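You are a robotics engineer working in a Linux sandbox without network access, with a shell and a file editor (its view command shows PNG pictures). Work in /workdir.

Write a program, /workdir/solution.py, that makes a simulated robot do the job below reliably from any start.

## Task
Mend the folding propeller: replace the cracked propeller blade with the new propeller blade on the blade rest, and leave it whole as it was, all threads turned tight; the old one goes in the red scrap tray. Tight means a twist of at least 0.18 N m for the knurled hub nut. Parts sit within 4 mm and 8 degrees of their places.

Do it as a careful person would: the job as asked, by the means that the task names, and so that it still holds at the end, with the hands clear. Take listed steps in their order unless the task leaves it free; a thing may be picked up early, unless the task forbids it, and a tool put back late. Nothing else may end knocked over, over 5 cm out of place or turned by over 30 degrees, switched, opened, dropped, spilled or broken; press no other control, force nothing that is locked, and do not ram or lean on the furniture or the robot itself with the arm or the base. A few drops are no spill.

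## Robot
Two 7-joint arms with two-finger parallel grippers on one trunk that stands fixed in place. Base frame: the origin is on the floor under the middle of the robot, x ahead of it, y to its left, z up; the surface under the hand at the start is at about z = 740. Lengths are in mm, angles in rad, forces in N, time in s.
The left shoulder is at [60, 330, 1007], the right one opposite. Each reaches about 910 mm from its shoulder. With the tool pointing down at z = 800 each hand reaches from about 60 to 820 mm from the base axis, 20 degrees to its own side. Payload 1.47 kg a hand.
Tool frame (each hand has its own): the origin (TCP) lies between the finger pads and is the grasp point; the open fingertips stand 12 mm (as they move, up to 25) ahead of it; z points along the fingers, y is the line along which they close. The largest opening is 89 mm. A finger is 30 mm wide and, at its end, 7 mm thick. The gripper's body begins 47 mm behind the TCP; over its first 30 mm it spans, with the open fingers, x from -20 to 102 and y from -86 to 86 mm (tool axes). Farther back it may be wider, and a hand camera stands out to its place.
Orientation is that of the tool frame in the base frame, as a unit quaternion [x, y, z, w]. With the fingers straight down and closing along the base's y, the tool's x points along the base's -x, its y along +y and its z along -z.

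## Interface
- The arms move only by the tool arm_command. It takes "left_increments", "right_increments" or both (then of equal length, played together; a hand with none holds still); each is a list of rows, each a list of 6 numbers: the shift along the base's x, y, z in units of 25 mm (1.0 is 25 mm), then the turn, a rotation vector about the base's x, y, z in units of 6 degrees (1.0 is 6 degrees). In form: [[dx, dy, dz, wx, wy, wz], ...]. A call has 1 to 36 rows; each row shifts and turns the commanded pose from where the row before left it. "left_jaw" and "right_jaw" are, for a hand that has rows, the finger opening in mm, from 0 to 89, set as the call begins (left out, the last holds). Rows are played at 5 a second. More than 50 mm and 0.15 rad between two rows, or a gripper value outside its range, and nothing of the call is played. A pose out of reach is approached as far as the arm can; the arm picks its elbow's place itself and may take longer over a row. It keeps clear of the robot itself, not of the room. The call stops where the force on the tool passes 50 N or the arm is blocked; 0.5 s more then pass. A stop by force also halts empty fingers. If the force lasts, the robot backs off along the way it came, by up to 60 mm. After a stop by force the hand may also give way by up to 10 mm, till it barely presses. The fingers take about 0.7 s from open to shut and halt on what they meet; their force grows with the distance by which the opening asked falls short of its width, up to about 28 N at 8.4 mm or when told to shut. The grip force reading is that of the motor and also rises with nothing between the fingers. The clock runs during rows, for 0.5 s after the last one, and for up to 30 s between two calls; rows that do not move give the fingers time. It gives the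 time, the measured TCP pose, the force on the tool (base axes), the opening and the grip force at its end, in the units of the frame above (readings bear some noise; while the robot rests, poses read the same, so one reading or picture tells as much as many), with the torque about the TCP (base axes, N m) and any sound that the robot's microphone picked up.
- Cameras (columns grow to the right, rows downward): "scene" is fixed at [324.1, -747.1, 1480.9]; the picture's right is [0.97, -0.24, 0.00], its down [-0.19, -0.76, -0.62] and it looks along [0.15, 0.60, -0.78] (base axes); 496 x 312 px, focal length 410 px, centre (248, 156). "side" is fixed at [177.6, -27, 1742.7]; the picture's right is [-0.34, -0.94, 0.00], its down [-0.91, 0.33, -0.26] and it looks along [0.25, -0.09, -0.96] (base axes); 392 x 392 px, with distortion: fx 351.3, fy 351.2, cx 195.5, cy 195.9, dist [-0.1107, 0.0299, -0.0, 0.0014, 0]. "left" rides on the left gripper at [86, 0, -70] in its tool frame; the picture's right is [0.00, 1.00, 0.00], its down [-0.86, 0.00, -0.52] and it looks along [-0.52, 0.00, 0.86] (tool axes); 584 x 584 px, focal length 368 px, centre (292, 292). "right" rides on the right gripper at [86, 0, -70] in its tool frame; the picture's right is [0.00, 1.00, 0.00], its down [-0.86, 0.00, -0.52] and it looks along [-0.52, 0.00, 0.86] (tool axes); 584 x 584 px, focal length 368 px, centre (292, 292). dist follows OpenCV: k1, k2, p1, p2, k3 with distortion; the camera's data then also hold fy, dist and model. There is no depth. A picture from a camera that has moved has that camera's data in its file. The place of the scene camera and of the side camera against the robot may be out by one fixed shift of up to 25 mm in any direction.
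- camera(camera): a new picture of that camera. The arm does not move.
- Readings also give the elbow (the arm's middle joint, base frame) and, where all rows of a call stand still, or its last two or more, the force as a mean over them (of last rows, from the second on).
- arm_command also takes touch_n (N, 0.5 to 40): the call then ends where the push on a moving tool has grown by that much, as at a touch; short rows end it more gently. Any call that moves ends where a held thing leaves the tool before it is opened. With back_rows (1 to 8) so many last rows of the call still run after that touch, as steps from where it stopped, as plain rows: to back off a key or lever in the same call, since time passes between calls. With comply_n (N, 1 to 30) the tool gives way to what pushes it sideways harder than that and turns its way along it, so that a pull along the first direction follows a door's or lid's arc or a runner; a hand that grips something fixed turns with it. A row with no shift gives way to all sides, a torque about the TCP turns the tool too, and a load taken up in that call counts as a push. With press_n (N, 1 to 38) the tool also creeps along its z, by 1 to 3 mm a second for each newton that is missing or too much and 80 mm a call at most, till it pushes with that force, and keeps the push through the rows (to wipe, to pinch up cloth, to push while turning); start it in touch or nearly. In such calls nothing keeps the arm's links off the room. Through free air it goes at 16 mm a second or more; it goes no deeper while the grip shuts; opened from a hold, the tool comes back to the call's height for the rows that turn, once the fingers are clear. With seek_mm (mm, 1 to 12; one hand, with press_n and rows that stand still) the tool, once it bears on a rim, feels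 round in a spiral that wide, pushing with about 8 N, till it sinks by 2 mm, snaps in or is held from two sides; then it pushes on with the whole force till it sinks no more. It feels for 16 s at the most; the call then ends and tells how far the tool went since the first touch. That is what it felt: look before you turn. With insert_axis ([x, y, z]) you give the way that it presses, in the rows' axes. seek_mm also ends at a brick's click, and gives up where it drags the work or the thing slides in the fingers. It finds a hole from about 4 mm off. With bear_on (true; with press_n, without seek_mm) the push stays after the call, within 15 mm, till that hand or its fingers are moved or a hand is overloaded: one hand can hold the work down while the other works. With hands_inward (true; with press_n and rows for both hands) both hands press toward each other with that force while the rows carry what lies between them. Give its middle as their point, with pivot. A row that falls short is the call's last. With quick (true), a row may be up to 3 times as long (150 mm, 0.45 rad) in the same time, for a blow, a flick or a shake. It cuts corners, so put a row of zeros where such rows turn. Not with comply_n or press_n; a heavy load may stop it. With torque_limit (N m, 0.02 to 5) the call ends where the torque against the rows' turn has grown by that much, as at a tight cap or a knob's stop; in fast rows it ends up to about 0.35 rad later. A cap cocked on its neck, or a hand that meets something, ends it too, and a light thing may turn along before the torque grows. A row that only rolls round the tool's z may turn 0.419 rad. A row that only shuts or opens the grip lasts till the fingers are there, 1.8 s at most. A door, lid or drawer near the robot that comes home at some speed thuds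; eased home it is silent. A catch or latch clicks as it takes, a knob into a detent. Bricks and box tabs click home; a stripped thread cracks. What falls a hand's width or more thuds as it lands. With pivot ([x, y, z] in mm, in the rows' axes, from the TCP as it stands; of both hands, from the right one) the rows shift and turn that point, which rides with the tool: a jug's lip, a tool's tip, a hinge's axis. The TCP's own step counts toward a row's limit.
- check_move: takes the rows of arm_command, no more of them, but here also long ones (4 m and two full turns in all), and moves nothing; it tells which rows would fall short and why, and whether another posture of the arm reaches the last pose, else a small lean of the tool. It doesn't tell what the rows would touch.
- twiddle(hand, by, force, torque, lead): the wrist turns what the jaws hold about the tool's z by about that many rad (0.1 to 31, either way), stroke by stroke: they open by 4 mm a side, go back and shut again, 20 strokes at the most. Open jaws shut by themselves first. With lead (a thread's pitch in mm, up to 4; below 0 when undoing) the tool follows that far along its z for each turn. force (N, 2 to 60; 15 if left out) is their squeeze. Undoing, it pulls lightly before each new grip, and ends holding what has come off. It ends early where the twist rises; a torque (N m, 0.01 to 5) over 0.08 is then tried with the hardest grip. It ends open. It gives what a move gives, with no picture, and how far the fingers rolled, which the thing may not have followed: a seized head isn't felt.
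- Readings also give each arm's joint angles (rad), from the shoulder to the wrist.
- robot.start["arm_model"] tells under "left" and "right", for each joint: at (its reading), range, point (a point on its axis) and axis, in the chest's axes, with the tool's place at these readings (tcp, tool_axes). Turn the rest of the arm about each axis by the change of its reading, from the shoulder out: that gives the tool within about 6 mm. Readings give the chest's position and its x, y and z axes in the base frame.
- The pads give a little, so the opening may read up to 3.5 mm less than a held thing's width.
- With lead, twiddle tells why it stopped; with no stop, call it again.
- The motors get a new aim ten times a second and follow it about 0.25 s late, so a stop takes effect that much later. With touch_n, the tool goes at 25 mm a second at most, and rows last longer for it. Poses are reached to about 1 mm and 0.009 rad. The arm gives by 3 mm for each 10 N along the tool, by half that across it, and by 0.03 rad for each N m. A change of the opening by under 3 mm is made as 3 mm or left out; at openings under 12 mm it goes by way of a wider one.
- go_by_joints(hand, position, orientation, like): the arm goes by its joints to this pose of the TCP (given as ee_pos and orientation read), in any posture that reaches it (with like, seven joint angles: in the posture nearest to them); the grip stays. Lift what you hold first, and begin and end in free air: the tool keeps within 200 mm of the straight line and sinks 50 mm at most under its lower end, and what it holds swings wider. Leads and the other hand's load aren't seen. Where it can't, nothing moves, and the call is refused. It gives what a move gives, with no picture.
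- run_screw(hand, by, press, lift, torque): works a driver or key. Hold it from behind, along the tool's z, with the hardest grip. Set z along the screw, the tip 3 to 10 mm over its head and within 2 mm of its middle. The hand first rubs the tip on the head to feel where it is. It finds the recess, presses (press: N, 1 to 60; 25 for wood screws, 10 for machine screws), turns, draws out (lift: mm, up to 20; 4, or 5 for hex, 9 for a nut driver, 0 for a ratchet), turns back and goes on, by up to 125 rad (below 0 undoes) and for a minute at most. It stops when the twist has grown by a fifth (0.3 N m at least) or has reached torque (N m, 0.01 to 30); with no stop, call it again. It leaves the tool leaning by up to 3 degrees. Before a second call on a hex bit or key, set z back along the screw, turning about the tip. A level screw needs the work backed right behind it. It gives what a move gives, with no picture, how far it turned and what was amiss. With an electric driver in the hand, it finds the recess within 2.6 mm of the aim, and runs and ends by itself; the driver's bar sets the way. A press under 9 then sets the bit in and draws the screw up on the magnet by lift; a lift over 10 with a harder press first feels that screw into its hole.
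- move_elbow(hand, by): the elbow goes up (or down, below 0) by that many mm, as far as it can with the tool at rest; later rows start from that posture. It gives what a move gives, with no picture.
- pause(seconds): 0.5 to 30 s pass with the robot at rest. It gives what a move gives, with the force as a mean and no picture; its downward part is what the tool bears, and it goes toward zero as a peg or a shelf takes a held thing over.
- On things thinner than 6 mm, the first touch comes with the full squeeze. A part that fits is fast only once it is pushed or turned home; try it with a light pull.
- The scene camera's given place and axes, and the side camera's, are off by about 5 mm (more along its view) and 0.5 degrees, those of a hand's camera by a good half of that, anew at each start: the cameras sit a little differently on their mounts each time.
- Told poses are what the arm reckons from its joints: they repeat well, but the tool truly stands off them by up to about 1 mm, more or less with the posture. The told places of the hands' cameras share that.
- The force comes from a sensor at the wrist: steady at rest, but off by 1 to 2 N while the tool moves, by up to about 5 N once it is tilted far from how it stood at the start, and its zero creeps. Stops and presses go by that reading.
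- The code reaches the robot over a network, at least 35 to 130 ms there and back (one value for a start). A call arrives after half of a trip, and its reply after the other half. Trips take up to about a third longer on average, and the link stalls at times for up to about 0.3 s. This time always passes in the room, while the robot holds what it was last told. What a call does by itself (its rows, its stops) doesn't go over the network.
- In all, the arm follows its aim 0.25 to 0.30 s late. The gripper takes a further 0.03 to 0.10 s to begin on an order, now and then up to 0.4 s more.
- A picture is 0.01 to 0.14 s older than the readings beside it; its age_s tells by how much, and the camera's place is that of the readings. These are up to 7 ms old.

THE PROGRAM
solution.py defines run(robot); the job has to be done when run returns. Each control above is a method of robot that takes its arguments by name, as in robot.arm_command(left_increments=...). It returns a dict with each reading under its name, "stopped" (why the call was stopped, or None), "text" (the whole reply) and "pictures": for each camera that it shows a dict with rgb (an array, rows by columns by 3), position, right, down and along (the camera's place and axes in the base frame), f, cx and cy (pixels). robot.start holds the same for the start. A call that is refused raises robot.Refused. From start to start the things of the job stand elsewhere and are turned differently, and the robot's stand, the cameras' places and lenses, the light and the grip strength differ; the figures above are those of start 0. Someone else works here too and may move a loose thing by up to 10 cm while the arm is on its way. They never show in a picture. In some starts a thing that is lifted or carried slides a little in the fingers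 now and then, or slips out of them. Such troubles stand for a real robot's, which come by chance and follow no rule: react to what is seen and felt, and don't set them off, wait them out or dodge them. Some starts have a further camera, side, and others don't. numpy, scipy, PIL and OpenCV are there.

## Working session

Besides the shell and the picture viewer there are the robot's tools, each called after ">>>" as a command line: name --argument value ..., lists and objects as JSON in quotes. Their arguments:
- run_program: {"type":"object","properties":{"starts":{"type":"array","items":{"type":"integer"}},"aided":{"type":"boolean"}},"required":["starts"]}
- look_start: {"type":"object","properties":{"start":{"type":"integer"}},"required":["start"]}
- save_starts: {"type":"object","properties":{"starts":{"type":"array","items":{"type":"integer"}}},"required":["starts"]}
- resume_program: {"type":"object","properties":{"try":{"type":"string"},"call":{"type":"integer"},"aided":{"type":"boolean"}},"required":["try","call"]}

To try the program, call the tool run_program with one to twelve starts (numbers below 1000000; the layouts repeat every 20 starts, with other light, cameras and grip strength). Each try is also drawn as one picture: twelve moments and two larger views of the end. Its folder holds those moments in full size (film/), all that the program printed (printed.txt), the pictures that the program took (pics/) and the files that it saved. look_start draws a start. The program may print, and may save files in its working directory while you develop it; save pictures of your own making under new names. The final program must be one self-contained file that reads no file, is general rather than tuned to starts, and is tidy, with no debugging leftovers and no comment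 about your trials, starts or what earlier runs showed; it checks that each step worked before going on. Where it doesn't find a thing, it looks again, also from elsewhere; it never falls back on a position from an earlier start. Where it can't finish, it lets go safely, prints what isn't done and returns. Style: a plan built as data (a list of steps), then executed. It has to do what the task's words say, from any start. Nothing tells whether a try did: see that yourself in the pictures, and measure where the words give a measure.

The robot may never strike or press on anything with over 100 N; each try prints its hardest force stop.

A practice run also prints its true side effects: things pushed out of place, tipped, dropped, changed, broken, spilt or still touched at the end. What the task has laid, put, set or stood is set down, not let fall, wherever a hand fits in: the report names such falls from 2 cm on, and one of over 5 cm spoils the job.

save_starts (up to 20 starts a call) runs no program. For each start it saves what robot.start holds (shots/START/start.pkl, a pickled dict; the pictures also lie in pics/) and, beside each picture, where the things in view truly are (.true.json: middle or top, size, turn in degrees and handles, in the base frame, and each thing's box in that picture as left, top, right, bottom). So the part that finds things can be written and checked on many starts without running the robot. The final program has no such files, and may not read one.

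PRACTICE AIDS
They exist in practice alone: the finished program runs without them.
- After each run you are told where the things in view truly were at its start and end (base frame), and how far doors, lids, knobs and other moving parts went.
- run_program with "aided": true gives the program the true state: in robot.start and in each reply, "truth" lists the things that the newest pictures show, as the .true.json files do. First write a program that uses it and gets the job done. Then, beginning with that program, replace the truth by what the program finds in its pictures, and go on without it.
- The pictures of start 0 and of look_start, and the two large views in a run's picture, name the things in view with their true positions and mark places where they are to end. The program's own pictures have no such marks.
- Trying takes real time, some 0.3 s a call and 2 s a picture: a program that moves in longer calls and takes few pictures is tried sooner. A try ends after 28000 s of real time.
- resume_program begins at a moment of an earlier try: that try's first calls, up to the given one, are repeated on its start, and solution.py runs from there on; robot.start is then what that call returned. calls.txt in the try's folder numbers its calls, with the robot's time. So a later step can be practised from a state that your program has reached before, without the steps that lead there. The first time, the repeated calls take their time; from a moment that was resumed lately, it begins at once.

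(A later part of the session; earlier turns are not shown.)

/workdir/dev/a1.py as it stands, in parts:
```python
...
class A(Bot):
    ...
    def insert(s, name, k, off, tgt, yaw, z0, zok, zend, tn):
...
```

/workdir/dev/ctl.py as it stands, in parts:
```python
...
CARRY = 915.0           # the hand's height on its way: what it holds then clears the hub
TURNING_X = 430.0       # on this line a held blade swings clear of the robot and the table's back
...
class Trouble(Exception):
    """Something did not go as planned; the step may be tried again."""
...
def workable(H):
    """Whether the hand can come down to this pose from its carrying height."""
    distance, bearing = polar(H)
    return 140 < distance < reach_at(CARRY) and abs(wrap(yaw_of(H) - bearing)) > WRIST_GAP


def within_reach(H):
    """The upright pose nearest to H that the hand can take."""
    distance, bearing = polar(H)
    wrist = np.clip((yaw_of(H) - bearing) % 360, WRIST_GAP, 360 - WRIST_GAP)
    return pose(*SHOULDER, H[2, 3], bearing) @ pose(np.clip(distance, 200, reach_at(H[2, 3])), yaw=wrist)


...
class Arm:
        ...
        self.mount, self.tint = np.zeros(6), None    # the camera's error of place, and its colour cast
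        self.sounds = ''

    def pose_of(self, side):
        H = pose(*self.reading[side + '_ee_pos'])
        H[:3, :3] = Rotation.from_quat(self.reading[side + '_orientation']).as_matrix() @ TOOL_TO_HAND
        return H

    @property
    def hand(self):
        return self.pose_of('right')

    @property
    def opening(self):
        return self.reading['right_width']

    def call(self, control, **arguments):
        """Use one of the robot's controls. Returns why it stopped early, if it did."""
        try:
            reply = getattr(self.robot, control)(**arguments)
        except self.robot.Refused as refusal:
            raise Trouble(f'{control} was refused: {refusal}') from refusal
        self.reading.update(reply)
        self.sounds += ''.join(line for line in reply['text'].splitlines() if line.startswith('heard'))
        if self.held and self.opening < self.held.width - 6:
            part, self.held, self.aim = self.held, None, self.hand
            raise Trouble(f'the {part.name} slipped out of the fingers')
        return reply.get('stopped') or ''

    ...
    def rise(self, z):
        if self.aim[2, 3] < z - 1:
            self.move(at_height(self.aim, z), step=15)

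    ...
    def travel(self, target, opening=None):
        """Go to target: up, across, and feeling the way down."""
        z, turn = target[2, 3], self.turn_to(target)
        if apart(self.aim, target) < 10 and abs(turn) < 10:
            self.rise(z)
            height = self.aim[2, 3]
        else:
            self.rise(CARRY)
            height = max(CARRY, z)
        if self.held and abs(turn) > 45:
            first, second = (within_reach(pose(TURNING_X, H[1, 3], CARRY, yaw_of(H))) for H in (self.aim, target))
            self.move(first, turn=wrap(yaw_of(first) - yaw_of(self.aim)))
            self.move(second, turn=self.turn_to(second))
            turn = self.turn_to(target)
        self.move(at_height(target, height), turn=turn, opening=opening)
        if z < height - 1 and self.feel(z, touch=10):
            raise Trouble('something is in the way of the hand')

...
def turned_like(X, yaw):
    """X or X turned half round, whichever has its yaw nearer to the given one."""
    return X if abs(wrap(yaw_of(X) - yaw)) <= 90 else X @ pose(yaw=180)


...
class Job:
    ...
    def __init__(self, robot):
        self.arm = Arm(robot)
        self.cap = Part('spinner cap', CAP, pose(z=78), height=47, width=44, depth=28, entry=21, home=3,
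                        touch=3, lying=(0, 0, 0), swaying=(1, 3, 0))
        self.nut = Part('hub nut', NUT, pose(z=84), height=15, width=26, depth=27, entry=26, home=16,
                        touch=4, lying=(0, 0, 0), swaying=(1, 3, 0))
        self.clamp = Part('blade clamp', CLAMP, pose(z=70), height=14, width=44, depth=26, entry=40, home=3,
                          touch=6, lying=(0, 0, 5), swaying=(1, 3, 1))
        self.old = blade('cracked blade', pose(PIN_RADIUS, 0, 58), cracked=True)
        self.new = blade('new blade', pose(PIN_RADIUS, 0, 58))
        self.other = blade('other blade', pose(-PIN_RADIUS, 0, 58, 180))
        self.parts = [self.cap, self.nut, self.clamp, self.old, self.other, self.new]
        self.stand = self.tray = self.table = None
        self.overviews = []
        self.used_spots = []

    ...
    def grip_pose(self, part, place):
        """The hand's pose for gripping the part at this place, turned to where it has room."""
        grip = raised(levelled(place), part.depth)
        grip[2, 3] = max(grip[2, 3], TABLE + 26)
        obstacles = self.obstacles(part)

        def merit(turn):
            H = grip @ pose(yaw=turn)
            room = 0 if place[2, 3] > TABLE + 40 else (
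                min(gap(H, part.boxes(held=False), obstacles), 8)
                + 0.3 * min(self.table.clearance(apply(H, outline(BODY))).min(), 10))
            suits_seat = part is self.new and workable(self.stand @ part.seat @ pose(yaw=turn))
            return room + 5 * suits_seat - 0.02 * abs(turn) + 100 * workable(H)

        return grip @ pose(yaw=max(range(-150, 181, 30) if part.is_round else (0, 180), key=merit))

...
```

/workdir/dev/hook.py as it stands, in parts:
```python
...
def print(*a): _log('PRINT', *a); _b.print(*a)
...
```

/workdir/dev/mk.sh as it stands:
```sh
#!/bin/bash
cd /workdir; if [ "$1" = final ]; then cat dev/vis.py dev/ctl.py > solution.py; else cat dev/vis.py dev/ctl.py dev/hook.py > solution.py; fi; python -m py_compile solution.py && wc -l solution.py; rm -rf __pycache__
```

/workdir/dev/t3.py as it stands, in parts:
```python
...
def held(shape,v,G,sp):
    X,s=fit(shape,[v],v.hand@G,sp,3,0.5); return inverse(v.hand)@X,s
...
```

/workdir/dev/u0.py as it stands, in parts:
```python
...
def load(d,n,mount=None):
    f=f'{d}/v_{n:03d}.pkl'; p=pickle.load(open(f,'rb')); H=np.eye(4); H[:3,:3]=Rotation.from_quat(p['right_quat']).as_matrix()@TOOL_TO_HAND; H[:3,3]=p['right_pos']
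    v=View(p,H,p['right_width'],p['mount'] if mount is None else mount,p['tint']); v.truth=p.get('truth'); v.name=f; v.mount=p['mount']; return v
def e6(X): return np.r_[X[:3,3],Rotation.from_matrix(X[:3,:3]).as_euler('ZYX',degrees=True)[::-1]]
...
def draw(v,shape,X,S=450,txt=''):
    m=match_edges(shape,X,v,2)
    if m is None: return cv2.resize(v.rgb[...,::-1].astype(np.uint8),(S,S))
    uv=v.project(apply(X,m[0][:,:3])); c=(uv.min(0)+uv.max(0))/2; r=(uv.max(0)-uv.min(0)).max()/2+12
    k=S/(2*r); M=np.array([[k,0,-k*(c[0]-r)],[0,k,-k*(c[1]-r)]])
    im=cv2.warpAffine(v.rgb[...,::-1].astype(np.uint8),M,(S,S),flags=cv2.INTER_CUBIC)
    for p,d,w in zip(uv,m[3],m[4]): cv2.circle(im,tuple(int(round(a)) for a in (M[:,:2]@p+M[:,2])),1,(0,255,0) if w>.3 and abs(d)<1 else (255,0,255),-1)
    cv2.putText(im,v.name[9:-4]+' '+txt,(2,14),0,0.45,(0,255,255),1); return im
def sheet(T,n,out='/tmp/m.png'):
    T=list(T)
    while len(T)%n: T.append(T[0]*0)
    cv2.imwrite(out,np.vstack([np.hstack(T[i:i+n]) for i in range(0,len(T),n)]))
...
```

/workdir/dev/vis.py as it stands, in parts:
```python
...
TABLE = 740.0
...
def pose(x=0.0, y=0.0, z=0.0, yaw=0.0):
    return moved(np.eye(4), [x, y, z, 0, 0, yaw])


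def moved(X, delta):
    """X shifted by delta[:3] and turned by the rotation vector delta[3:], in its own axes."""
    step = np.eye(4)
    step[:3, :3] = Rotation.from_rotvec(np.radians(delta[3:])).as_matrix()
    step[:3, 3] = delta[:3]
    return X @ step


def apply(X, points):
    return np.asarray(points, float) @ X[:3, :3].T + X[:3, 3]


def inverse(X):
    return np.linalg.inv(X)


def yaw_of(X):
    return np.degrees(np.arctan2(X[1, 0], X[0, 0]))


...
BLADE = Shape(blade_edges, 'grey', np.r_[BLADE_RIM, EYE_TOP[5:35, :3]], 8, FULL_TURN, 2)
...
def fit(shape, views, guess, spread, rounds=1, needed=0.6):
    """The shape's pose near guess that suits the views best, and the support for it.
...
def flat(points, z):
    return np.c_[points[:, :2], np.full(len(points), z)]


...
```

```bash
cd /workdir && sed -n 340,720p dev/ctl.py; cat dev/u0.py
```

```text
        def merit(turn):
            H = grip @ pose(yaw=turn)
            room = 0 if place[2, 3] > TABLE + 40 else (
                min(gap(H, part.boxes(held=False), obstacles), 8)
                + 0.3 * min(self.table.clearance(apply(H, outline(BODY))).min(), 10))
            suits_seat = part is self.new and workable(self.stand @ part.seat @ pose(yaw=turn))
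            return room + 5 * suits_seat - 0.02 * abs(turn) + 100 * workable(H)

        return grip @ pose(yaw=max(range(-150, 181, 30) if part.is_round else (0, 180), key=merit))

    def look_closely(self, part, lead):
        """Look for the part from just over the lead. Returns whether the hand is now over the part."""
        for _ in range(3):
            view = self.arm.look_from(raised(self.grip_pose(part, lead), HOVER), part.opening)
            if lead[2, 3] > TABLE + 40:
                lead = self.check_stand(view) @ lead
            seen = self.sightings(part, view, lead)
            if not seen:
                return False
            part.place = lead = seen[0]
            if np.abs(offset(view.hand, raised(self.grip_pose(part, lead), HOVER))).max() < 8:
                return True
        return False

    def find(self, part):
        """Measure the part's place, searching for it if it is not where it was last seen."""
        if part.place is not None and self.look_closely(part, part.place):
            return
        for view in itertools.chain(self.overviews if part.place is None else [], self.search()):
            for lead in self.sightings(part, view):
                nearer = self.arm.look_from(within_reach(at_height(self.grip_pose(part, lead), CARRY + 15)))
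                seen = self.sightings(part, nearer, lead)
                if seen and self.look_closely(part, seen[0]):
                    return
        raise Trouble(f'the {part.name} is nowhere to be seen')

    def measure_grip(self, part, view):
        X, score = fit(part.shape, [view], view.hand @ part.grip, np.r_[3, 1, 3, part.swaying], 3, 0.45)
        if score < 0.5:
            raise Trouble(f'the {part.name} is not to be made out in the fingers')
        part.grip = inverse(view.hand) @ X

    def obstacles(self, but):
        """Points on top of all things whose places are known, but for one part."""
        tops = [apply(part.place, flat(part.shape.plan, part.height)) for part in self.parts
                if part is not but and part.place is not None]
        return np.concatenate(tops + [apply(self.stand, HUB_TOPS), apply(self.tray, TRAY_RIM)])

    # Where a part has got to

    def is_off(self, part):
        return part.place[2, 3] < TABLE + 40

    def is_on(self, part):
        x, y, z = offset(self.stand @ part.seat, part.place)[:3]
        snapped = self.arm.sounds.rfind('snap') > self.arm.sounds.rfind('pop')
        return np.hypot(x, y) < 3 and z < part.home and (snapped or part is not self.cap)

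    def is_in_tray(self, part):
        x, y, z = apply(inverse(self.tray) @ part.place, flat(part.shape.plan, 0)).T
        return np.abs(x).max() < 118 and np.abs(y).max() < 48 and z.mean() < 20

    # Handling parts

    def reach_for(self, part):
        """Bring the open fingers down round the part."""
        grip = self.grip_pose(part, part.place)
        self.arm.travel(raised(grip, HOVER), part.opening)
        if self.arm.feel(grip[2, 3], touch=8):
            if self.arm.aim[2, 3] > grip[2, 3] + 9:
                raise Trouble(f'the fingers met something over the {part.name}')
            self.arm.move(raised(self.arm.aim, 1.5))

    def let_go(self, part):
        self.arm.held = None
        self.arm.set_opening(part.opening)

    def take(self, part):
        """Grip the part, lift it, and see how it sits in the fingers."""
        arm = self.arm
        self.reach_for(part)
        part.grip = inverse(arm.hand) @ part.place
        part.grip[1, 3] = 0
        if part.is_round:
            part.grip[:3, :3] = np.eye(3)
        if part is self.nut and not self.is_off(part):
            self.spin_nut(lambda stopped: arm.opening < part.width + 4, by=-25, lead=-1.0, force=20, torque=0.6)
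        else:
            arm.set_opening(0)
        if abs(arm.opening - part.width) > 4:
            self.let_go(part)
            raise Trouble(f'the fingers did not close on the {part.name}')
        arm.held = part
        if arm.feel(arm.aim[2, 3] + part.entry + 4, touch=30 if part is self.cap else 15, step=3):
            self.let_go(part)
            raise Trouble(f'the {part.name} is stuck')
        arm.rise(CARRY)
        self.measure_grip(part, arm.look())

    def spin_nut(self, finished, **how):
        """Turn the nut with the fingers, kept upright on the shaft, until finished says so."""
        arm, lowest = self.arm, self.stand @ raised(self.nut.seat, self.nut.depth)
        for _ in range(8):
            if finished(arm.twiddle(**how)):
                return
            self.let_go(self.nut)
            arm.move(pose(*lowest[:2, 3], max(arm.aim[2, 3], lowest[2, 3]), yaw_of(arm.aim)))
        raise Trouble('the hub nut turns without getting anywhere')

    def lay(self, part, place):
        """Set the held part down and let go of it."""
        arm, target = self.arm, part.hand_for(place)
        arm.travel(raised(target, 20))
        arm.feel(target[2, 3] - 8, touch=3, step=2)
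        if arm.hand[2, 3] > target[2, 3] + 11:
            raise Trouble(f'something lies where the {part.name} was to go')
        part.place = at_height(levelled(arm.hand @ part.grip), place[2, 3])
        self.let_go(part)

    def set_aside(self, part):
        """Lay the held part on bare table, near by and with room for the hand."""
        spots, boxes = self.table.grid[::3, ::3].reshape(-1, 3), part.boxes(held=True)
        low, high = np.concatenate([outline(box) for box in boxes[2:]]), outline(BODY)
        options = []
        for turn in range(-150, 181, 30):
            H = pose(yaw=yaw_of(self.stand) + turn)
            swing = abs(self.arm.turn_to(pose(*self.arm.aim[:3, 3]) @ H))
            room, headroom = (self.table.clearance(spots[:, None] + apply(H, p)).min(1) for p in (low, high))
            merit = (5 * np.minimum(room, 40) + 8 * np.minimum(headroom, 12)
                     - 0.2 * np.linalg.norm(spots[:, :2] - self.arm.aim[:2, 3], axis=1) - 0.1 * swing)
            options += [(merit[k], *spots[k], yaw_of(H)) for k in np.flatnonzero(room > 12)]
        obstacles = np.vstack([self.obstacles(part)] + self.used_spots)
        for _, *spot in sorted(options, reverse=True):
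            H = raised(pose(*spot), part.depth)
            if workable(H) and gap(H, boxes, obstacles) > 25:
                self.used_spots.append(spot[:3])
                return self.lay(part, at_height(levelled(H @ part.grip), TABLE))
        raise Trouble(f'there is no room on the table for the {part.name}')

    def tray_spot(self, part):
        """The place in the tray at which the blade and the hand have most room."""
        places = [self.tray @ pose(0, y, TRAY_FLOOR, way + yaw) @ pose(x) for way in (0, 180)
                  for yaw in (-8, -4, 0, 4, 8) for x in (-88, -78, -68) for y in range(-16, 17, 4)]
        obstacles, boxes = self.obstacles(part), part.boxes(held=True)

        def merit(place):
            H = levelled(part.hand_for(place))
            return min(gap(H, boxes, obstacles), 12) - 0.02 * abs(self.arm.turn_to(H)) + 100 * workable(H)

        return max(places, key=merit)

    def scrap(self, part):
        """Lay the held blade in the tray."""
        view = self.arm.look_from(at_height(part.hand_for(self.tray_spot(part)), CARRY))
        tray, score = fit(TRAY, [view], self.tray, [2, 2, 0, 0, 0, 1], rounds=0, needed=0.3)
        self.tray = tray if score > SEEN else self.locate('scrap tray', TRAY, self.search(), yaw_of(tray))
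        self.measure_grip(part, view)
        self.lay(part, self.tray_spot(part))

    def seat_for(self, part):
        """The held part's seat, turned so that the hand can get there."""
        if tilt_of(part.grip) > 8 or part.grip[2, 3] < -part.depth - 9:
            raise Trouble(f'the {part.name} sits badly in the fingers')
        for turn in (0,) if part.shape is BLADE else (0, 180):
            seat = self.stand @ part.seat @ pose(yaw=turn)
            if workable(part.hand_for(seat)):
                return seat
        raise Trouble(f'the {part.name} cannot be put on the way it is held')

    def put_on(self, part):
        """Lower the held part gently on to its seat, trying all round it until it goes on."""
        arm = self.arm
        for poke in POKES:
            view = arm.look_from(at_height(part.hand_for(self.seat_for(part)), OVER_HUB))
            self.measure_grip(part, view)
            self.check_stand(view)
            target = part.hand_for(self.seat_for(part) @ poke)
            z = target[2, 3]
            arm.travel(at_height(target, OVER_HUB))
            if not arm.feel(z + part.entry + 4, touch=8):
                arm.feel(z - 4, part.touch, step=1.5)
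            if arm.hand[2, 3] < z + part.home:
                part.place = self.stand @ part.seat
                for push in (18, 30) if part is self.cap else ():
                    if not self.is_on(part):
                        arm.feel(z - 10, push, step=1)
                return self.let_go(part)
        raise Trouble(f'the {part.name} does not go on')

    # The steps

    def get_ready(self):
        left = self.arm.pose_of('left')
        if self.arm.play(rows_between(left, LEFT_HAND_ASIDE, 35), side='left'):
            raise Trouble('the left arm did not get out of the way')
        self.arm.swing_to(OVERVIEWS[1], ELBOW_UP)

    def measure_stand(self):
        """Find the stand, then measure its place together with the camera's, and see which blade is cracked."""
        arm = self.arm
        arm.mount = np.zeros(6)
        self.overviews = [arm.look_from(vantage) for vantage in OVERVIEWS]
        guess = self.locate('motor stand', WHOLE_STAND, itertools.chain(self.overviews, self.search()), 90)
        guess = turned_like(guess, -90)
        views = [arm.look_from(within_reach(guess @ vantage)) for vantage in STAND_VIEWS]
        far = [view for view in views if view.hand[2, 3] > 960]
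        delta = np.zeros(12)
        for some, reach in ((far, 16), (views, 10), (views + self.overviews, 4)):
            delta = adjust(WHOLE_STAND, some, guess, [5, 5, 0, 0, 0, 3, 3, 3, 3, 0.25, 0.25, 0.25], delta, reach)
        stand, arm.mount = moved(guess, delta[:6]), delta[6:]
        views, self.overviews = ([view.remounted(arm.mount) for view in some] for some in (views, self.overviews))
        if np.mean([support(WHOLE_STAND, stand, view) for view in views]) < 0.55:
            raise Trouble('the views of the stand do not agree')
        sides = [stand, stand @ pose(yaw=180)]
        red = [np.mean([view.share('red', apply(X @ self.old.seat, BAND)) for view in views]) for X in sides]
        if abs(red[0] - red[1]) < 0.2:
            raise Trouble('it is not clear which blade is cracked')
        self.stand = sides[np.argmax(red)]
        for part in self.parts:
            part.place = None if part is self.new else self.stand @ part.seat

    def survey(self):
        """Map the bare table and find the tray."""
        self.table = TableMap(self.overviews)
        self.tray = self.locate('scrap tray', TRAY, itertools.chain(self.overviews[::-1], self.search()), -90)

    def bring(self, part, deliver, arrived):
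        """Take the part from wherever it is, deliver it, and see that it has arrived."""
        self.find(part)
        if not arrived(part):
            self.take(part)
            deliver(part)
            self.find(part)
            if not arrived(part):
                raise Trouble(f'the {part.name} is not where it should be')

    def straighten(self, part):
        """Turn a blade on its pin till it points straight out."""
        for _ in range(3):
            self.bring(part, self.put_on, self.is_on)
            error = offset(self.stand @ part.seat, part.place)[5]
            if abs(error) < 3.5:
                return
            self.reach_for(part)
            self.arm.set_opening(0)
            try:
                self.arm.move(self.arm.aim @ pose(yaw=-error))
            finally:
                self.let_go(part)
            part.place = self.stand @ part.seat
        raise Trouble(f'the {part.name} does not stay straight')

    def tighten(self, nut):
        self.bring(nut, self.put_on, self.is_on)
        self.reach_for(nut)
        self.spin_nut(lambda stopped: 'rose to the torque' in stopped, by=25, lead=1.0, force=15, torque=0.3)
        self.let_go(nut)
        nut.place = self.stand @ nut.seat
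        self.find(nut)
        if np.abs(offset(self.stand @ nut.seat, nut.place)[:3]).max() > 2.5:
            raise Trouble('the hub nut is tight, but not down on the clamp')

    def free_hand(self):
        if self.arm.held:
            self.set_aside(self.arm.held)

    def withdraw(self):
        self.free_hand()
        self.arm.rise(CARRY)
        self.arm.move(within_reach(at_height(self.arm.aim, max(self.arm.aim[2, 3], 1000))), opening=89)


# ----------------------------------------------------------------------------------- plan

Step = namedtuple('Step', 'words action arguments', defaults=[()])
ATTEMPTS = 5


def make_plan(job):
    aside, scrapped, on_hub = (job.set_aside, job.is_off), (job.scrap, job.is_in_tray), (job.put_on, job.is_on)
    return [
        Step('get the arms ready', job.get_ready),
        Step('find the propeller', job.measure_stand),
        Step('look the table over', job.survey),
        Step('pull off the spinner cap', job.bring, (job.cap, *aside)),
        Step('undo the hub nut', job.bring, (job.nut, *aside)),
        Step('lift off the blade clamp', job.bring, (job.clamp, *aside)),
        Step('put the cracked blade in the scrap tray', job.bring, (job.old, *scrapped)),
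        Step('put the new blade on its pin', job.bring, (job.new, *on_hub)),
        Step('set the new blade straight', job.straighten, (job.new,)),
        Step('set the other blade straight', job.straighten, (job.other,)),
        Step('put the blade clamp back', job.bring, (job.clamp, *on_hub)),
        Step('put the hub nut back and tighten it', job.tighten, (job.nut,)),
        Step('snap the spinner cap back on', job.bring, (job.cap, *on_hub)),
        Step('take the hand clear', job.withdraw),
    ]


def carry_out(job, step):
    """Try a step, each time with an empty hand, until it works. Returns whether it did."""
    for _ in range(ATTEMPTS):
        try:
            job.free_hand()
            step.action(*step.arguments)
            return True
        except Trouble as trouble:
            print(f'While trying to {step.words}: {trouble}.')
    return False


def run(robot):
    job = Job(robot)
    plan = make_plan(job)
    for number, step in enumerate(plan):
        if not carry_out(job, step):
            carry_out(job, plan[-1])
            print('Not done: ' + '; '.join(left.words for left in plan[number:-1] or [step]) + '.')
            return
    print('The propeller is mended, and the cracked blade is in the scrap tray.')
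import sys,pickle,glob,os,time; sys.path.insert(0,'dev')
exec(open('/workdir/dev/vis.py').read()+open('/workdir/dev/ctl.py').read())
np.set_printoptions(precision=2,suppress=True,linewidth=200)
def load(d,n,mount=None):
    f=f'{d}/v_{n:03d}.pkl'; p=pickle.load(open(f,'rb')); H=np.eye(4); H[:3,:3]=Rotation.from_quat(p['right_quat']).as_matrix()@TOOL_TO_HAND; H[:3,3]=p['right_pos']
    v=View(p,H,p['right_width'],p['mount'] if mount is None else mount,p['tint']); v.truth=p.get('truth'); v.name=f; v.mount=p['mount']; return v
def e6(X): return np.r_[X[:3,3],Rotation.from_matrix(X[:3,:3]).as_euler('ZYX',degrees=True)[::-1]]
def X6(x,y,z,r,p,yw): return pose(x,y,z,yw)@moved(np.eye(4),[0,0,0,0,p,0])@moved(np.eye(4),[0,0,0,r,0,0])
def draw(v,shape,X,S=450,txt=''):
    m=match_edges(shape,X,v,2)
    if m is None: return cv2.resize(v.rgb[...,::-1].astype(np.uint8),(S,S))
    uv=v.project(apply(X,m[0][:,:3])); c=(uv.min(0)+uv.max(0))/2; r=(uv.max(0)-uv.min(0)).max()/2+12
    k=S/(2*r); M=np.array([[k,0,-k*(c[0]-r)],[0,k,-k*(c[1]-r)]])
    im=cv2.warpAffine(v.rgb[...,::-1].astype(np.uint8),M,(S,S),flags=cv2.INTER_CUBIC)
    for p,d,w in zip(uv,m[3],m[4]): cv2.circle(im,tuple(int(round(a)) for a in (M[:,:2]@p+M[:,2])),1,(0,255,0) if w>.3 and abs(d)<1 else (255,0,255),-1)
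    cv2.putText(im,v.name[9:-4]+' '+txt,(2,14),0,0.45,(0,255,255),1); return im
def sheet(T,n,out='/tmp/m.png'):
    T=list(T)
    while len(T)%n: T.append(T[0]*0)
    cv2.imwrite(out,np.vstack([np.hstack(T[i:i+n]) for i in range(0,len(T),n)]))
def show(items,n=4,S=440):
    T=[]
    for d,k in items:
        v=load(d,k); im=cv2.resize(v.rgb[...,::-1].astype(np.uint8),(S,S),interpolation=cv2.INTER_AREA); cv2.putText(im,v.name[9:-4],(2,14),0,0.5,(0,255,255),1); T.append(im)
    sheet(T,n)
if __name__=='__main__':
    d=glob.glob(f'runs/*{sys.argv[1]}')[-1] if not os.path.isdir(sys.argv[1]) else sys.argv[1]
    ks=[int(a) for a in sys.argv[2:]]; show([(d,k) for k in ks],min(4,len(ks)),584 if len(ks)<4 else 440)
```

```bash
cd /workdir && ls runs | tail -15; for s in 45 47 48 51; do echo "=== $s"; grep -n -B6 -A6 "PRINT While" runs/015_start$s/log.txt | cut -c1-260 | head -60; done
```

```text
013_start38
014_start40
014_start49
015_start41
015_start42
015_start43
015_start44
015_start45
015_start46
015_start47
015_start48
015_start50
015_start51
015_start52
015_start53
=== 45
252-141 move<rise<take<bring                         t=430 [448.3  71.6 915.8  -0.3   0.  -88.9] F=[-0.1, 0.0, -0.2] w=44.0 j7=-37  
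253-142 look<take<bring                              t=430 [448.3  71.6 915.8  -0.3   0.  -88.9] F=[-0.1, 0.0, -0.2] w=44.0 j7=-37  
254-    PIC 33
255-    FIT CLAMP measure_grip pic33 s=0.89 col=0.98 X=[447.6  72.2 885.5  -0.2   0.  -88.5] d=[-0.2 -0.5 -3.2 -0.2 -0.1  0.6]
256-    GRIP blade clamp [ -0.6  -0.5 -30.3   0.1   0.    0.3]
257-143 move<travel<look_from<put_on                 t=433 [ 506.8 -181.1  914.7   -0.1   -0.2  -89.7] F=[-0.4, 0.1, -0.1] w=36.8 j7=-70  
258:PRINT While trying to put the blade clamp back: the blade clamp slipped out of the fingers.
259-144 move<travel<look_from<look_closely           t=435 [447.4  73.1 914.8  -0.2   0.2 -89.2] F=[0.0, -0.2, 0.5] w=60.0 j7=-37  
260-145 feel<travel<look_from<look_closely           t=440 [447.4  72.3 821.7  -0.2   0.2 -89.4] F=[0.0, 0.3, 0.4] w=60.0 j7=-34  
261-146 look<look_from<look_closely<find             t=440 [447.4  72.3 821.7  -0.2   0.2 -89.4] F=[0.0, 0.3, 0.4] w=60.0 j7=-34  
262-    PIC 34
263-    FIT CLAMP borne_out pic34 s=0.24 col=0.00 X=[452.5  76.5 739.6   0.    0.  -89.9] d=[-4.4  5.4  0.2  0.   0.  -0.8]
264-    FIT CLAMP borne_out pic34 s=0.00 col=0.00 X=[ 505.9 -179.7  810.     0.     0.   -89.3] d=[ 0. -0.  0.  0.  0. -0.]
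=== 47
159- 92 set_opening<take<bring                       t=331 [ 378.3 -159.   824.2    0.    -0.2 -103.2] F=[-2.6, 0.2, 0.6] w=21.9 j7=-48  
160- 93 feel<take<bring                              t=333 [ 379.6 -158.8  849.4    0.2    0.  -103.3] F=[0.2, 0.2, -0.3] w=21.9 j7=-48  
161- 94 move<rise<take<bring                         t=335 [ 379.9 -158.9  914.6    0.2    0.  -103.3] F=[0.1, -0.1, -0.4] w=21.9 j7=-48  
162- 95 look<take<bring                              t=335 [ 379.9 -158.9  914.6    0.2    0.  -103.3] F=[0.1, -0.1, -0.4] w=21.9 j7=-48  
163-    PIC 22
164-    FIT BLADE measure_grip pic22 s=0.41 col=0.46 X=[ 382.5 -149.9  901.5   -2.7    9.   -98.4] d=[-9.9  0.4 12.4 -3.6  5.3  5.3]
165:PRINT While trying to put the cracked blade in the scrap tray: the cracked blade is not to be made out in the fingers.
166- 96 move<travel<lay<set_aside                    t=338 [ 556.6 -371.   914.6   -0.2   -3.5 -103.3] F=[0.2, -0.2, -0.7] w=21.9 j7=-80  
167- 97 feel<travel<lay<set_aside                    t=344 [ 556.4 -371.2  785.2   -0.1   -3.7 -103.4] F=[0.1, -0.4, 0.1] w=21.9 j7=-83  
168- 98 feel<lay<set_aside<free_hand                 t=346 [ 556.6 -370.7  770.7   -0.1   -3.6 -103.5] F=[0.0, -0.1, 0.9] w=21.9 j7=-83 stopped in row 9 (right hand): the force on the tool changed by as much as was asked; the commanded pose now lies on the row
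169- 99 set_opening<let_go<lay<set_aside             t=348 [ 556.6 -370.7  770.7   -0.1   -3.6 -103.5] F=[0.3, -0.3, 0.1] w=38.8 j7=-83  
170-100 move<rise<travel<look_from                   t=349 [ 556.3 -371.   821.5   -0.1   -3.6 -103.5] F=[-0.2, -0.3, -0.5] w=38.8 j7=-82  
171-101 move<travel<look_from<look_closely           t=350 [ 555.9 -371.8  821.3    0.    -0.2 -104. ] F=[0.3, 0.1, -0.4] w=38.8 j7=-86  
=== 48
162-    FIT BLADE borne_out pic21 s=0.71 col=0.92 X=[ 450.4 -370.4  798.4    1.1    3.5  -43.8] d=[-0.1 -0.   0.4  1.1  3.5 -0.1]
163- 92 move<travel<reach_for<take                   t=336 [ 449.9 -370.8  879.3    0.1    0.   -43.5] F=[0.3, -0.1, 0.4] w=39.1 j7=-142  
164- 93 feel<reach_for<take<bring                    t=339 [ 449.8 -370.3  824.7    0.1    0.   -43.5] F=[0.2, -0.1, 0.1] w=39.1 j7=-142  
165- 94 set_opening<take<bring                       t=341 [ 450.3 -370.4  824.8    0.3   -0.   -43.8] F=[2.2, 1.0, 0.3] w=22.0 j7=-142  
166- 95 feel<take<bring                              t=344 [ 449.6 -370.2  848.7    0.1    0.   -43.8] F=[0.2, -0.1, 0.1] w=22.0 j7=-142  
167- 96 move<rise<take<bring                         t=345 [ 450.2 -370.6  914.8    0.1    0.   -43.8] F=[0.2, 0.0, 0.3] w=0.0 j7=-141 stopped in row 6 (right hand): the held thing left the tool; the commanded pose is now the measured one 
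168:PRINT While trying to put the cracked blade in the scrap tray: the cracked blade slipped out of the fingers.
169- 97 move<travel<look_from<look_closely           t=346 [ 450.2 -370.6  914.5    0.1    0.   -43.8] F=[0.2, -0.1, 0.3] w=38.8 j7=-141  
170- 98 feel<travel<look_from<look_closely           t=348 [ 450.8 -370.4  879.3    0.1    0.   -43.8] F=[0.1, 0.0, 0.3] w=38.8 j7=-141  
171- 99 look<look_from<look_closely<find             t=348 [ 450.8 -370.4  879.3    0.1    0.   -43.8] F=[0.1, 0.0, 0.3] w=38.8 j7=-141  
172-    PIC 22
173-    FIT BASE check_stand pic22 s=0.98 col=0.59 X=[ 431.1 -352.2  740.     0.     0.   -43.7] d=[ 0.3 -0.2  0.   0.   0.  -0.1]
174-    FIT BLADE borne_out pic22 s=0.32 col=0.51 X=[ 450.5 -370.5  804.7    1.    -2.8  -44.5] d=[ 0.1 -0.   6.7  0.9 -2.8 -0.8]
--
193-106 feel<travel<look_from<look_closely           t=366 [ 504.3 -314.2  828.9    0.1   -0.2  -59.1] F=[0.2, 0.2, 0.4] w=38.8 j7=-119  
194-107 look<look_from<look_closely<find             t=366 [ 504.3 -314.2  828.9    0.1   -0.2  -59.1] F=[0.2, 0.2, 0.4] w=38.8 j7=-119  
195-    PIC 25
196-    FIT BLADE borne_out pic25 s=0.81 col=0.92 X=[ 503.9 -314.1  748.6  -42.5    3.   -59.2] d=[-0.7 -0.4  0.7  0.1  0.1  0.1]
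197-108 move<travel<reach_for<take                   t=368 [ 504.  -313.5  828.9    0.1   -0.2  -59. ] F=[0.3, 0.1, 0.4] w=38.8 j7=-119  
198-109 feel<reach_for<take<bring                    t=370 [ 504.5 -313.8  796.     0.    -0.3  -59.1] F=[0.0, 0.5, 1.2] w=38.8 j7=-119 stopped in row 9 (right hand): the force on the tool changed by as much as was asked; the commanded pose now lies on the row
199:PRINT While trying to put the cracked blade in the scrap tray: the fingers met something over the cracked blade.
200-110 move<rise<travel<look_from                   t=371 [ 503.9 -314.2  830.6    0.1   -0.2  -59.1] F=[0.3, 0.1, 0.4] w=38.8 j7=-119  
201-111 move<travel<look_from<look_closely           t=372 [ 503.7 -314.1  830.3   -0.1    0.1  -59.3] F=[0.2, 0.1, 0.4] w=38.8 j7=-119  
202-112 look<look_from<look_closely<find             t=372 [ 503.7 -314.1  830.3   -0.1    0.1  -59.3] F=[0.2, 0.1, 0.4] w=38.8 j7=-119  
203-    PIC 26
204-    FIT BLADE borne_out pic26 s=0.82 col=0.92 X=[ 504.3 -314.3  748.3  -42.5    3.   -59.3] d=[ 0.4  0.3 -0.1  0.  -0.  -0.1]
205-113 move<travel<reach_for<take                   t=374 [ 503.8 -314.1  830.4    0.     0.   -59.3] F=[0.2, 0.0, 0.3] w=38.8 j7=-119  
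206-114 feel<reach_for<take<bring                    t=376 [ 504.8 -314.2  795.9   -0.2    0.1  -59.3] F=[0.1, 0.2, 1.5] w=38.8 j7=-119 stopped in row 10 (right hand): the force on the tool changed by as much as was asked; the commanded pose now lies on the ro
207:PRINT While trying to put the cracked blade in the scrap tray: the fingers met something over the cracked blade.
208-115 move<rise<travel<look_from                   t=378 [ 504.5 -314.7  829.6   -0.1    0.1  -59.3] F=[0.3, 0.0, 0.4] w=38.8 j7=-119  
209-116 move<travel<look_from<look_closely           t=379 [ 504.6 -314.6  829.5   -0.1    0.1  -59.3] F=[0.2, 0.0, 0.4] w=38.8 j7=-119  
210-117 look<look_from<look_closely<find             t=379 [ 504.6 -314.6  829.5   -0.1    0.1  -59.3] F=[0.2, 0.0, 0.4] w=38.8 j7=-119  
211-    PIC 27
212-    FIT BLADE borne_out pic27 s=0.79 col=0.92 X=[ 504.2 -314.2  748.5  -42.6    3.   -59.3] d=[-0.1 -0.2  0.1 -0.1  0.1  0.1]
213-118 move<travel<reach_for<take                   t=380 [ 504.6 -314.6  829.5   -0.1    0.1  -59.3] F=[0.2, 0.0, 0.4] w=38.8 j7=-119  
214-119 feel<reach_for<take<bring                    t=383 [ 505.1 -314.2  796.1   -0.1    0.1  -59.3] F=[0.3, -0.1, 1.2] w=38.8 j7=-119 stopped in row 9 (right hand): the force on the tool changed by as much as was asked; the commanded pose now lies on the ro
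215:PRINT While trying to put the cracked blade in the scrap tray: the fingers met something over the cracked blade.
216-120 move<rise<travel<look_from                   t=384 [ 503.8 -314.1  829.6   -0.1    0.1  -59.3] F=[0.2, -0.1, 0.4] w=38.8 j7=-119  
217-121 move<travel<look_from<look_closely           t=385 [ 504.  -314.1  829.5   -0.1    0.1  -59.3] F=[0.2, 0.0, 0.4] w=38.8 j7=-119  
218-122 look<look_from<look_closely<find             t=385 [ 504.  -314.1  829.5   -0.1    0.1  -59.3] F=[0.2, 0.0, 0.4] w=38.8 j7=-119  
219-    PIC 28
220-    FIT BLADE borne_out pic28 s=0.81 col=0.92 X=[ 504.5 -314.6  747.7  -42.3    2.9  -59.3] d=[ 0.5  0.5 -0.5  0.3 -0.1 -0.1]
221-123 move<travel<reach_for<take                   t=386 [ 504.7 -314.9  829.7   -0.1    0.1  -59.3] F=[0.2, 0.1, 0.4] w=38.8 j7=-119  
222-124 feel<reach_for<take<bring                    t=389 [ 505.  -314.3  796.    -0.2    0.1  -59.3] F=[-0.1, -0.1, 1.7] w=38.8 j7=-119 stopped in row 10 (right hand): the force on the tool changed by as much as was asked; the commanded pose now lies on the 
223:PRINT While trying to put the cracked blade in the scrap tray: the fingers met something over the cracked blade.
224-== done False cpu 6.6
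225-== take the hand clear
226-125 move<rise<withdraw                           t=391 [ 504.8 -314.4  915.7   -0.1    0.1  -59.3] F=[0.2, 0.1, 0.5] w=38.8 j7=-119  
227-126 move<withdraw                                t=393 [ 504.2 -314.  1000.     0.1   -0.5  -59.3] F=[0.3, 0.0, 0.6] w=88.7 j7=-118  
228-== done True cpu 0.0
229-PRINT Not done: put the cracked blade in the scrap tray; put the new blade on its pin; set the new blade straight; set the other blade straight; put the blade clamp back; put the hub nut back and tighten it; snap the spinner cap back on.
=== 51
259-    PIC 32
260-    FIT CLAMP borne_out pic32 s=0.85 col=0.99 X=[ 556.7 -347.7  739.2    0.     0.   -37.9] d=[-0.1 -0.3 -0.1  0.   0.   0. ]
261-150 move<travel<reach_for<take                   t=471 [ 556.4 -347.5  820.     0.1    0.   -37.9] F=[-0.3, 0.7, 0.4] w=60.1 j7=-155  
262-151 feel<reach_for<take<bring                    t=474 [ 556.1 -347.4  765.5    0.1    0.   -37.9] F=[-0.5, 0.6, 0.2] w=60.1 j7=-160  
263-152 set_opening<take<bring                       t=476 [ 556.1 -347.5  765.4    0.1    0.   -37.9] F=[-0.4, 0.8, 0.2] w=43.9 j7=-159  
264-153 feel<take<bring                              t=480 [ 556.6 -347.4  808.8    0.1    0.   -37.9] F=[-0.6, 0.8, -0.2] w=8.8 j7=-156 stopped in row 16 (right hand): the held thing left the tool; the commanded pose is now the measured one 
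265:PRINT While trying to put the blade clamp back: the blade clamp slipped out of the fingers.
266-154 move<rise<travel<look_from                   t=481 [ 555.9 -347.1  821.1    0.1    0.   -37.9] F=[-0.6, 1.0, 0.0] w=0.0 j7=-155  
267-155 move<travel<look_from<look_closely           t=482 [ 556.5 -348.4  821.3    0.1   -0.1  -37.9] F=[-0.6, 1.1, 0.3] w=60.1 j7=-155  
268-156 look<look_from<look_closely<find             t=482 [ 556.5 -348.4  821.3    0.1   -0.1  -37.9] F=[-0.6, 1.1, 0.3] w=60.1 j7=-155  
269-    PIC 33
270-    FIT CLAMP borne_out pic33 s=0.86 col=0.99 X=[ 560.9 -344.   739.3    0.     0.   -36.6] d=[1.  5.5 0.1 0.  0.  1.3]
271-157 move<travel<reach_for<take                   t=483 [ 560.9 -343.6  821.2    0.1   -0.1  -36.7] F=[-0.4, 0.7, -0.1] w=60.1 j7=-156  
272-158 feel<reach_for<take<bring                    t=487 [ 561.1 -343.8  765.5    0.3   -0.   -36.7] F=[-0.5, 0.9, 0.0] w=60.1 j7=-159  
273-159 set_opening<take<bring                       t=488 [ 561.2 -343.9  765.6    0.1   -0.1  -36.7] F=[-0.5, 1.0, -0.1] w=43.9 j7=-159  
274-160 feel<take<bring                              t=493 [ 560.7 -344.4  809.1    0.1   -0.1  -36.7] F=[-0.3, 0.8, -0.7] w=36.9 j7=-156  
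275:PRINT While trying to put the blade clamp back: the blade clamp slipped out of the fingers.
276-161 move<rise<travel<look_from                   t=494 [ 561.1 -344.   821.5    0.1   -0.1  -36.7] F=[-0.5, 0.8, -0.5] w=36.9 j7=-156  
277-162 move<travel<look_from<look_closely           t=495 [ 561.2 -344.   821.5    0.1   -0.1  -36.7] F=[-0.5, 0.8, 0.2] w=60.1 j7=-156  
278-163 look<look_from<look_closely<find             t=495 [ 561.2 -344.   821.5    0.1   -0.1  -36.7] F=[-0.5, 0.8, 0.2] w=60.1 j7=-156  
279-    PIC 34
280-    FIT CLAMP borne_out pic34 s=0.87 col=1.00 X=[ 558.1 -344.7  739.3    0.     0.   -49.7] d=[ -1.9  -2.2  -0.    0.    0.  -13.1]
281-164 move<rise<travel<look_from                   t=497 [ 561.2 -343.9  915.1   -0.2    0.2  -36.6] F=[-0.6, 0.7, 0.1] w=60.1 j7=-150  
```

```bash
cd /workdir && grep -l "left the tool" runs/*/*.txt | head -20; grep -h "left the tool" runs/*/calls.txt | cut -c1-200 | head; echo; for d in runs/015_*; do echo $d $(grep GRIP $d/log.txt | awk '{print}' | sed 's/GRIP//; s/  */ /g' | python -c "
import sys,re
out=[]
for l in sys.stdin:
    n=l.split('[')[0].strip().split()[0]; v=[float(x) for x in l.split('[')[1].strip(' ]\n').split()]
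    d={'spinner':28,'hub':27,'blade':26,'cracked':26.5,'new':26.5}[n]
    if abs(v[2]+d)>2.5 or abs(v[4])>6: out.append(f'{n}:z{v[2]+d:.1f},p{v[4]:.0f}')
print(' '.join(out))"); done; ls runs/015_start48; tail -5 runs/015_start48/calls.txt | cut -c1-200
```

```text
runs/015_start48/log.txt
runs/015_start51/log.txt

runs/015_start41 new:z-5.7,p-3 new:z-6.0,p-3
runs/015_start42
runs/015_start43
runs/015_start44 blade:z-5.1,p0
runs/015_start45 blade:z-4.3,p0
runs/015_start46
runs/015_start47
runs/015_start48
runs/015_start50 cracked:z-0.2,p12
runs/015_start51 hub:z-6.4,p-0
runs/015_start52
runs/015_start53 hub:z-7.2,p-3 new:z-2.6,p-1
calls.txt
film
film.png
log.txt
pics
printed.txt
solution.py
v_001.pkl
v_002.pkl
v_003.pkl
v_004.pkl
v_005.pkl
v_006.pkl
v_007.pkl
v_008.pkl
v_009.pkl
v_010.pkl
v_011.pkl
v_012.pkl
v_013.pkl
v_014.pkl
v_015.pkl
v_016.pkl
v_017.pkl
v_018.pkl
v_019.pkl
v_020.pkl
v_021.pkl
v_022.pkl
v_023.pkl
v_024.pkl
v_025.pkl
v_026.pkl
v_027.pkl
v_028.pkl
122 385.2 s camera
123 386.4 s arm_command
124 389.0 s arm_command
125 391.4 s arm_command
126 392.9 s arm_command
```

```bash
cd /workdir && cp dev/ctl.py dev/ctl_015.py && cp dev/vis.py dev/vis_015.py && python - <<'E'
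import re
p='dev/ctl.py'; s=open(p).read()
def rep(a,b):
    global s
    assert s.count(a)==1,(s.count(a),a); s=s.replace(a,b)
rep("""        if self.held and self.opening < self.held.width - 6:
            part, self.held, self.aim = self.held, None, self.hand
            raise Trouble(f'the {part.name} slipped out of the fingers')
        return reply.get('stopped') or ''""","""        stopped = reply.get('stopped') or ''
        if self.held and ('left the tool' in stopped or self.opening < 10):
            part, self.held, self.aim = self.held, None, self.hand
            raise Trouble(f'the {part.name} slipped out of the fingers')
        return stopped""")
rep("""height=14, width=44, depth=26, entry=40, home=3,
                          touch=6, lying=(0, 0, 5), swaying=(1, 3, 1))""","""height=14, width=44, depth=25, entry=40, home=3,
                          touch=6, lying=(0, 0, 5), swaying=(1, 3, 3))""")
rep("max(grip[2, 3], TABLE + 26)","max(grip[2, 3], TABLE + 25)")
rep("suits_seat = part is self.new and workable(self.stand @ part.seat @ pose(yaw=turn))","suits_seat = not part.is_round and workable(self.stand @ part.seat @ pose(yaw=turn))")
rep("""            part.place = lead = seen[0]
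""","""            part.place = lead = turned_like(seen[0], yaw_of(part.place)) if part is self.clamp else seen[0]
""")
rep("part.grip[2, 3] < -part.depth - 9","part.grip[2, 3] < -part.depth - 12")
open(p,'w').write(s)
E
cat > /tmp/a.py <<'E'
import sys; sys.path.insert(0,'dev'); exec(open('dev/u0.py').read().split("if __name__")[0])
v=load('runs/015_start47',22); T=[]
g=pose(0,0,-26.5)
for p in (0,10,20,30,40,50):
    for z in (0,):
        G=v.hand@pose(0,0,-20)@moved(np.eye(4),[0,0,0,0,p,0])@pose(0,0,-6.5)
        X,s=fit(BLADE,[v],G,[3,1,3,4,5,4],3,0.45); print(p,round(s,2),e6(inverse(v.hand)@X)); T.append(draw(v,BLADE,X,400,f'{p} {s:.2f}'))
sheet(T,3)
E
python /tmp/a.py; grep -n "pic21" runs/015_start47/log.txt
```

```text
0 0.45 [-12.55  -1.41 -20.35  -8.15   3.85   6.43]
10 0.41 [ -5.94  -1.59 -17.3   -2.55  13.22   3.  ]
20 0.83 [ -0.47   0.87 -29.49  -2.45  29.25  -0.68]
30 0.83 [ -0.56   0.88 -29.38  -2.42  29.29  -0.68]
40 0.83 [ -0.67   0.9  -29.3   -2.39  29.33  -0.68]
50 0.56 [ -7.36   1.48 -22.44   2.41  44.76   9.33]
155:    FIT BASE check_stand pic21 s=0.82 col=0.54 X=[ 385.5 -132.9  740.     0.     0.  -103.3] d=[0.4 0.  0.  0.  0.  0.1]
156:    FIT BLADE borne_out pic21 s=0.77 col=0.89 X=[ 379.4 -158.6  798.5    0.4    3.6 -103.6] d=[-0.1 -0.   0.5  0.4  3.6 -0.3]
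```

View /tmp/m.png

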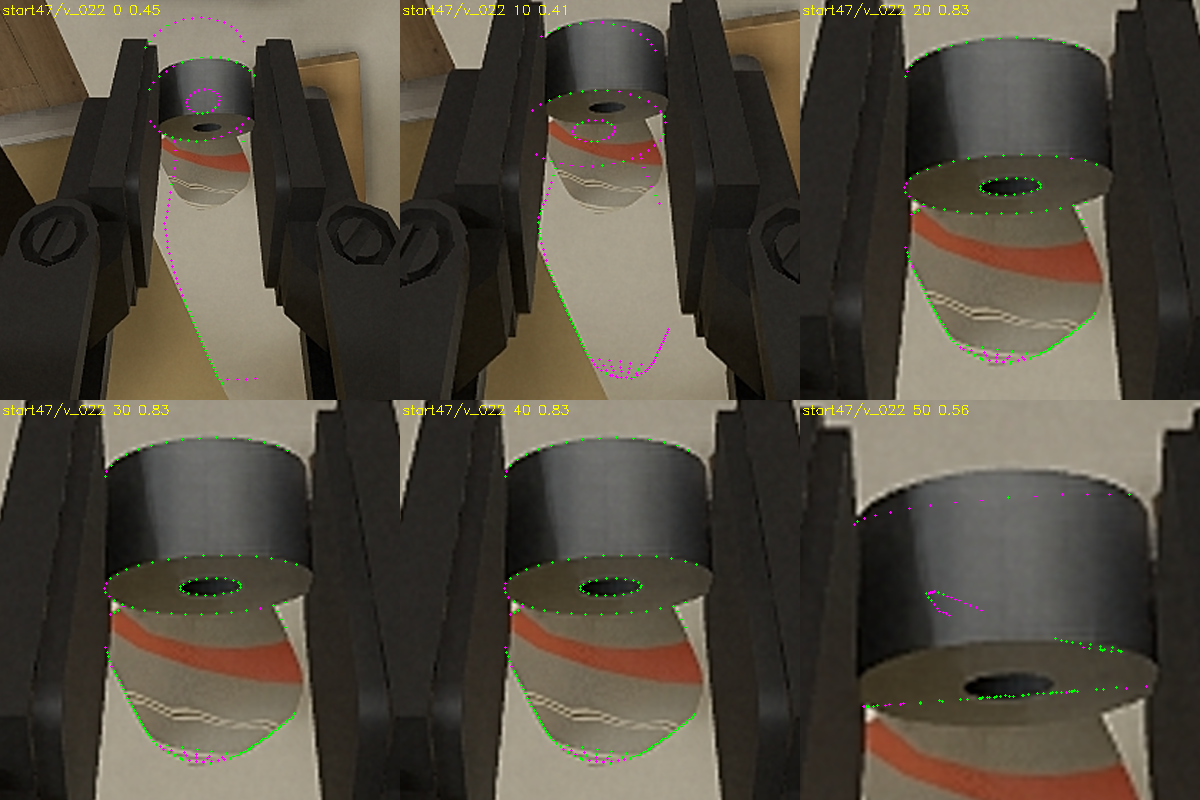

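```bash
cd /workdir && python - <<'E'
p='dev/ctl.py'; s=open(p).read()
def rep(a,b):
    global s
    assert s.count(a)==1,(s.count(a),a); s=s.replace(a,b)
rep("""        X, score = fit(part.shape, [view], view.hand @ part.grip, np.r_[3, 1, 3, part.swaying], 3, 0.45)
        if score < 0.5:
            raise Trouble(f'the {part.name} is not to be made out in the fingers')
        part.grip = inverse(view.hand) @ X
""","""        \"\"\"See how the part sits in the fingers. It may have slid, and a blade may have sagged.\"\"\"
        fits = []
        for sag in (0, 12, 24, 36, 48) if part.shape is BLADE else (0,):
            guess = moved(view.hand @ part.grip, [0, 0, 0, 0, sag, 0])
            fits.append(fit(part.shape, [view], guess, np.r_[3, 1, 3, part.swaying], 3, 0.45))
            if fits[-1][1] > 0.7:
                break
        X, score = max(fits, key=lambda f: f[1])
        if score < 0.5:
            raise Trouble(f'the {part.name} is not to be made out in the fingers')
        part.grip = inverse(view.hand) @ X
""")
rep("""    def call(self, control""","""    @property
    def carrying_height(self):
        \"\"\"The height of the hand at which all that hangs from it clears the hub.\"\"\"
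        lowest = apply(self.held.grip, flat(self.held.shape.plan, 0))[:, 2].min() if self.held else 0
        return np.clip(CARRY - 35 - lowest, CARRY, 1000)

    def call(self, control""")
rep("""            self.rise(CARRY)
            height = max(CARRY, z)
        if self.held and abs(turn) > 45:
            first, second = (within_reach(pose(TURNING_X, H[1, 3], CARRY, yaw_of(H))) for H in (self.aim, target))""",
"""            self.rise(self.carrying_height)
            height = max(self.carrying_height, z)
        if self.held and abs(turn) > 45:
            first, second = (within_reach(pose(TURNING_X, H[1, 3], height, yaw_of(H))) for H in (self.aim, target))""")
open(p,'w').write(s)
E
dev/mk.sh
```

```text
1166 solution.py
```

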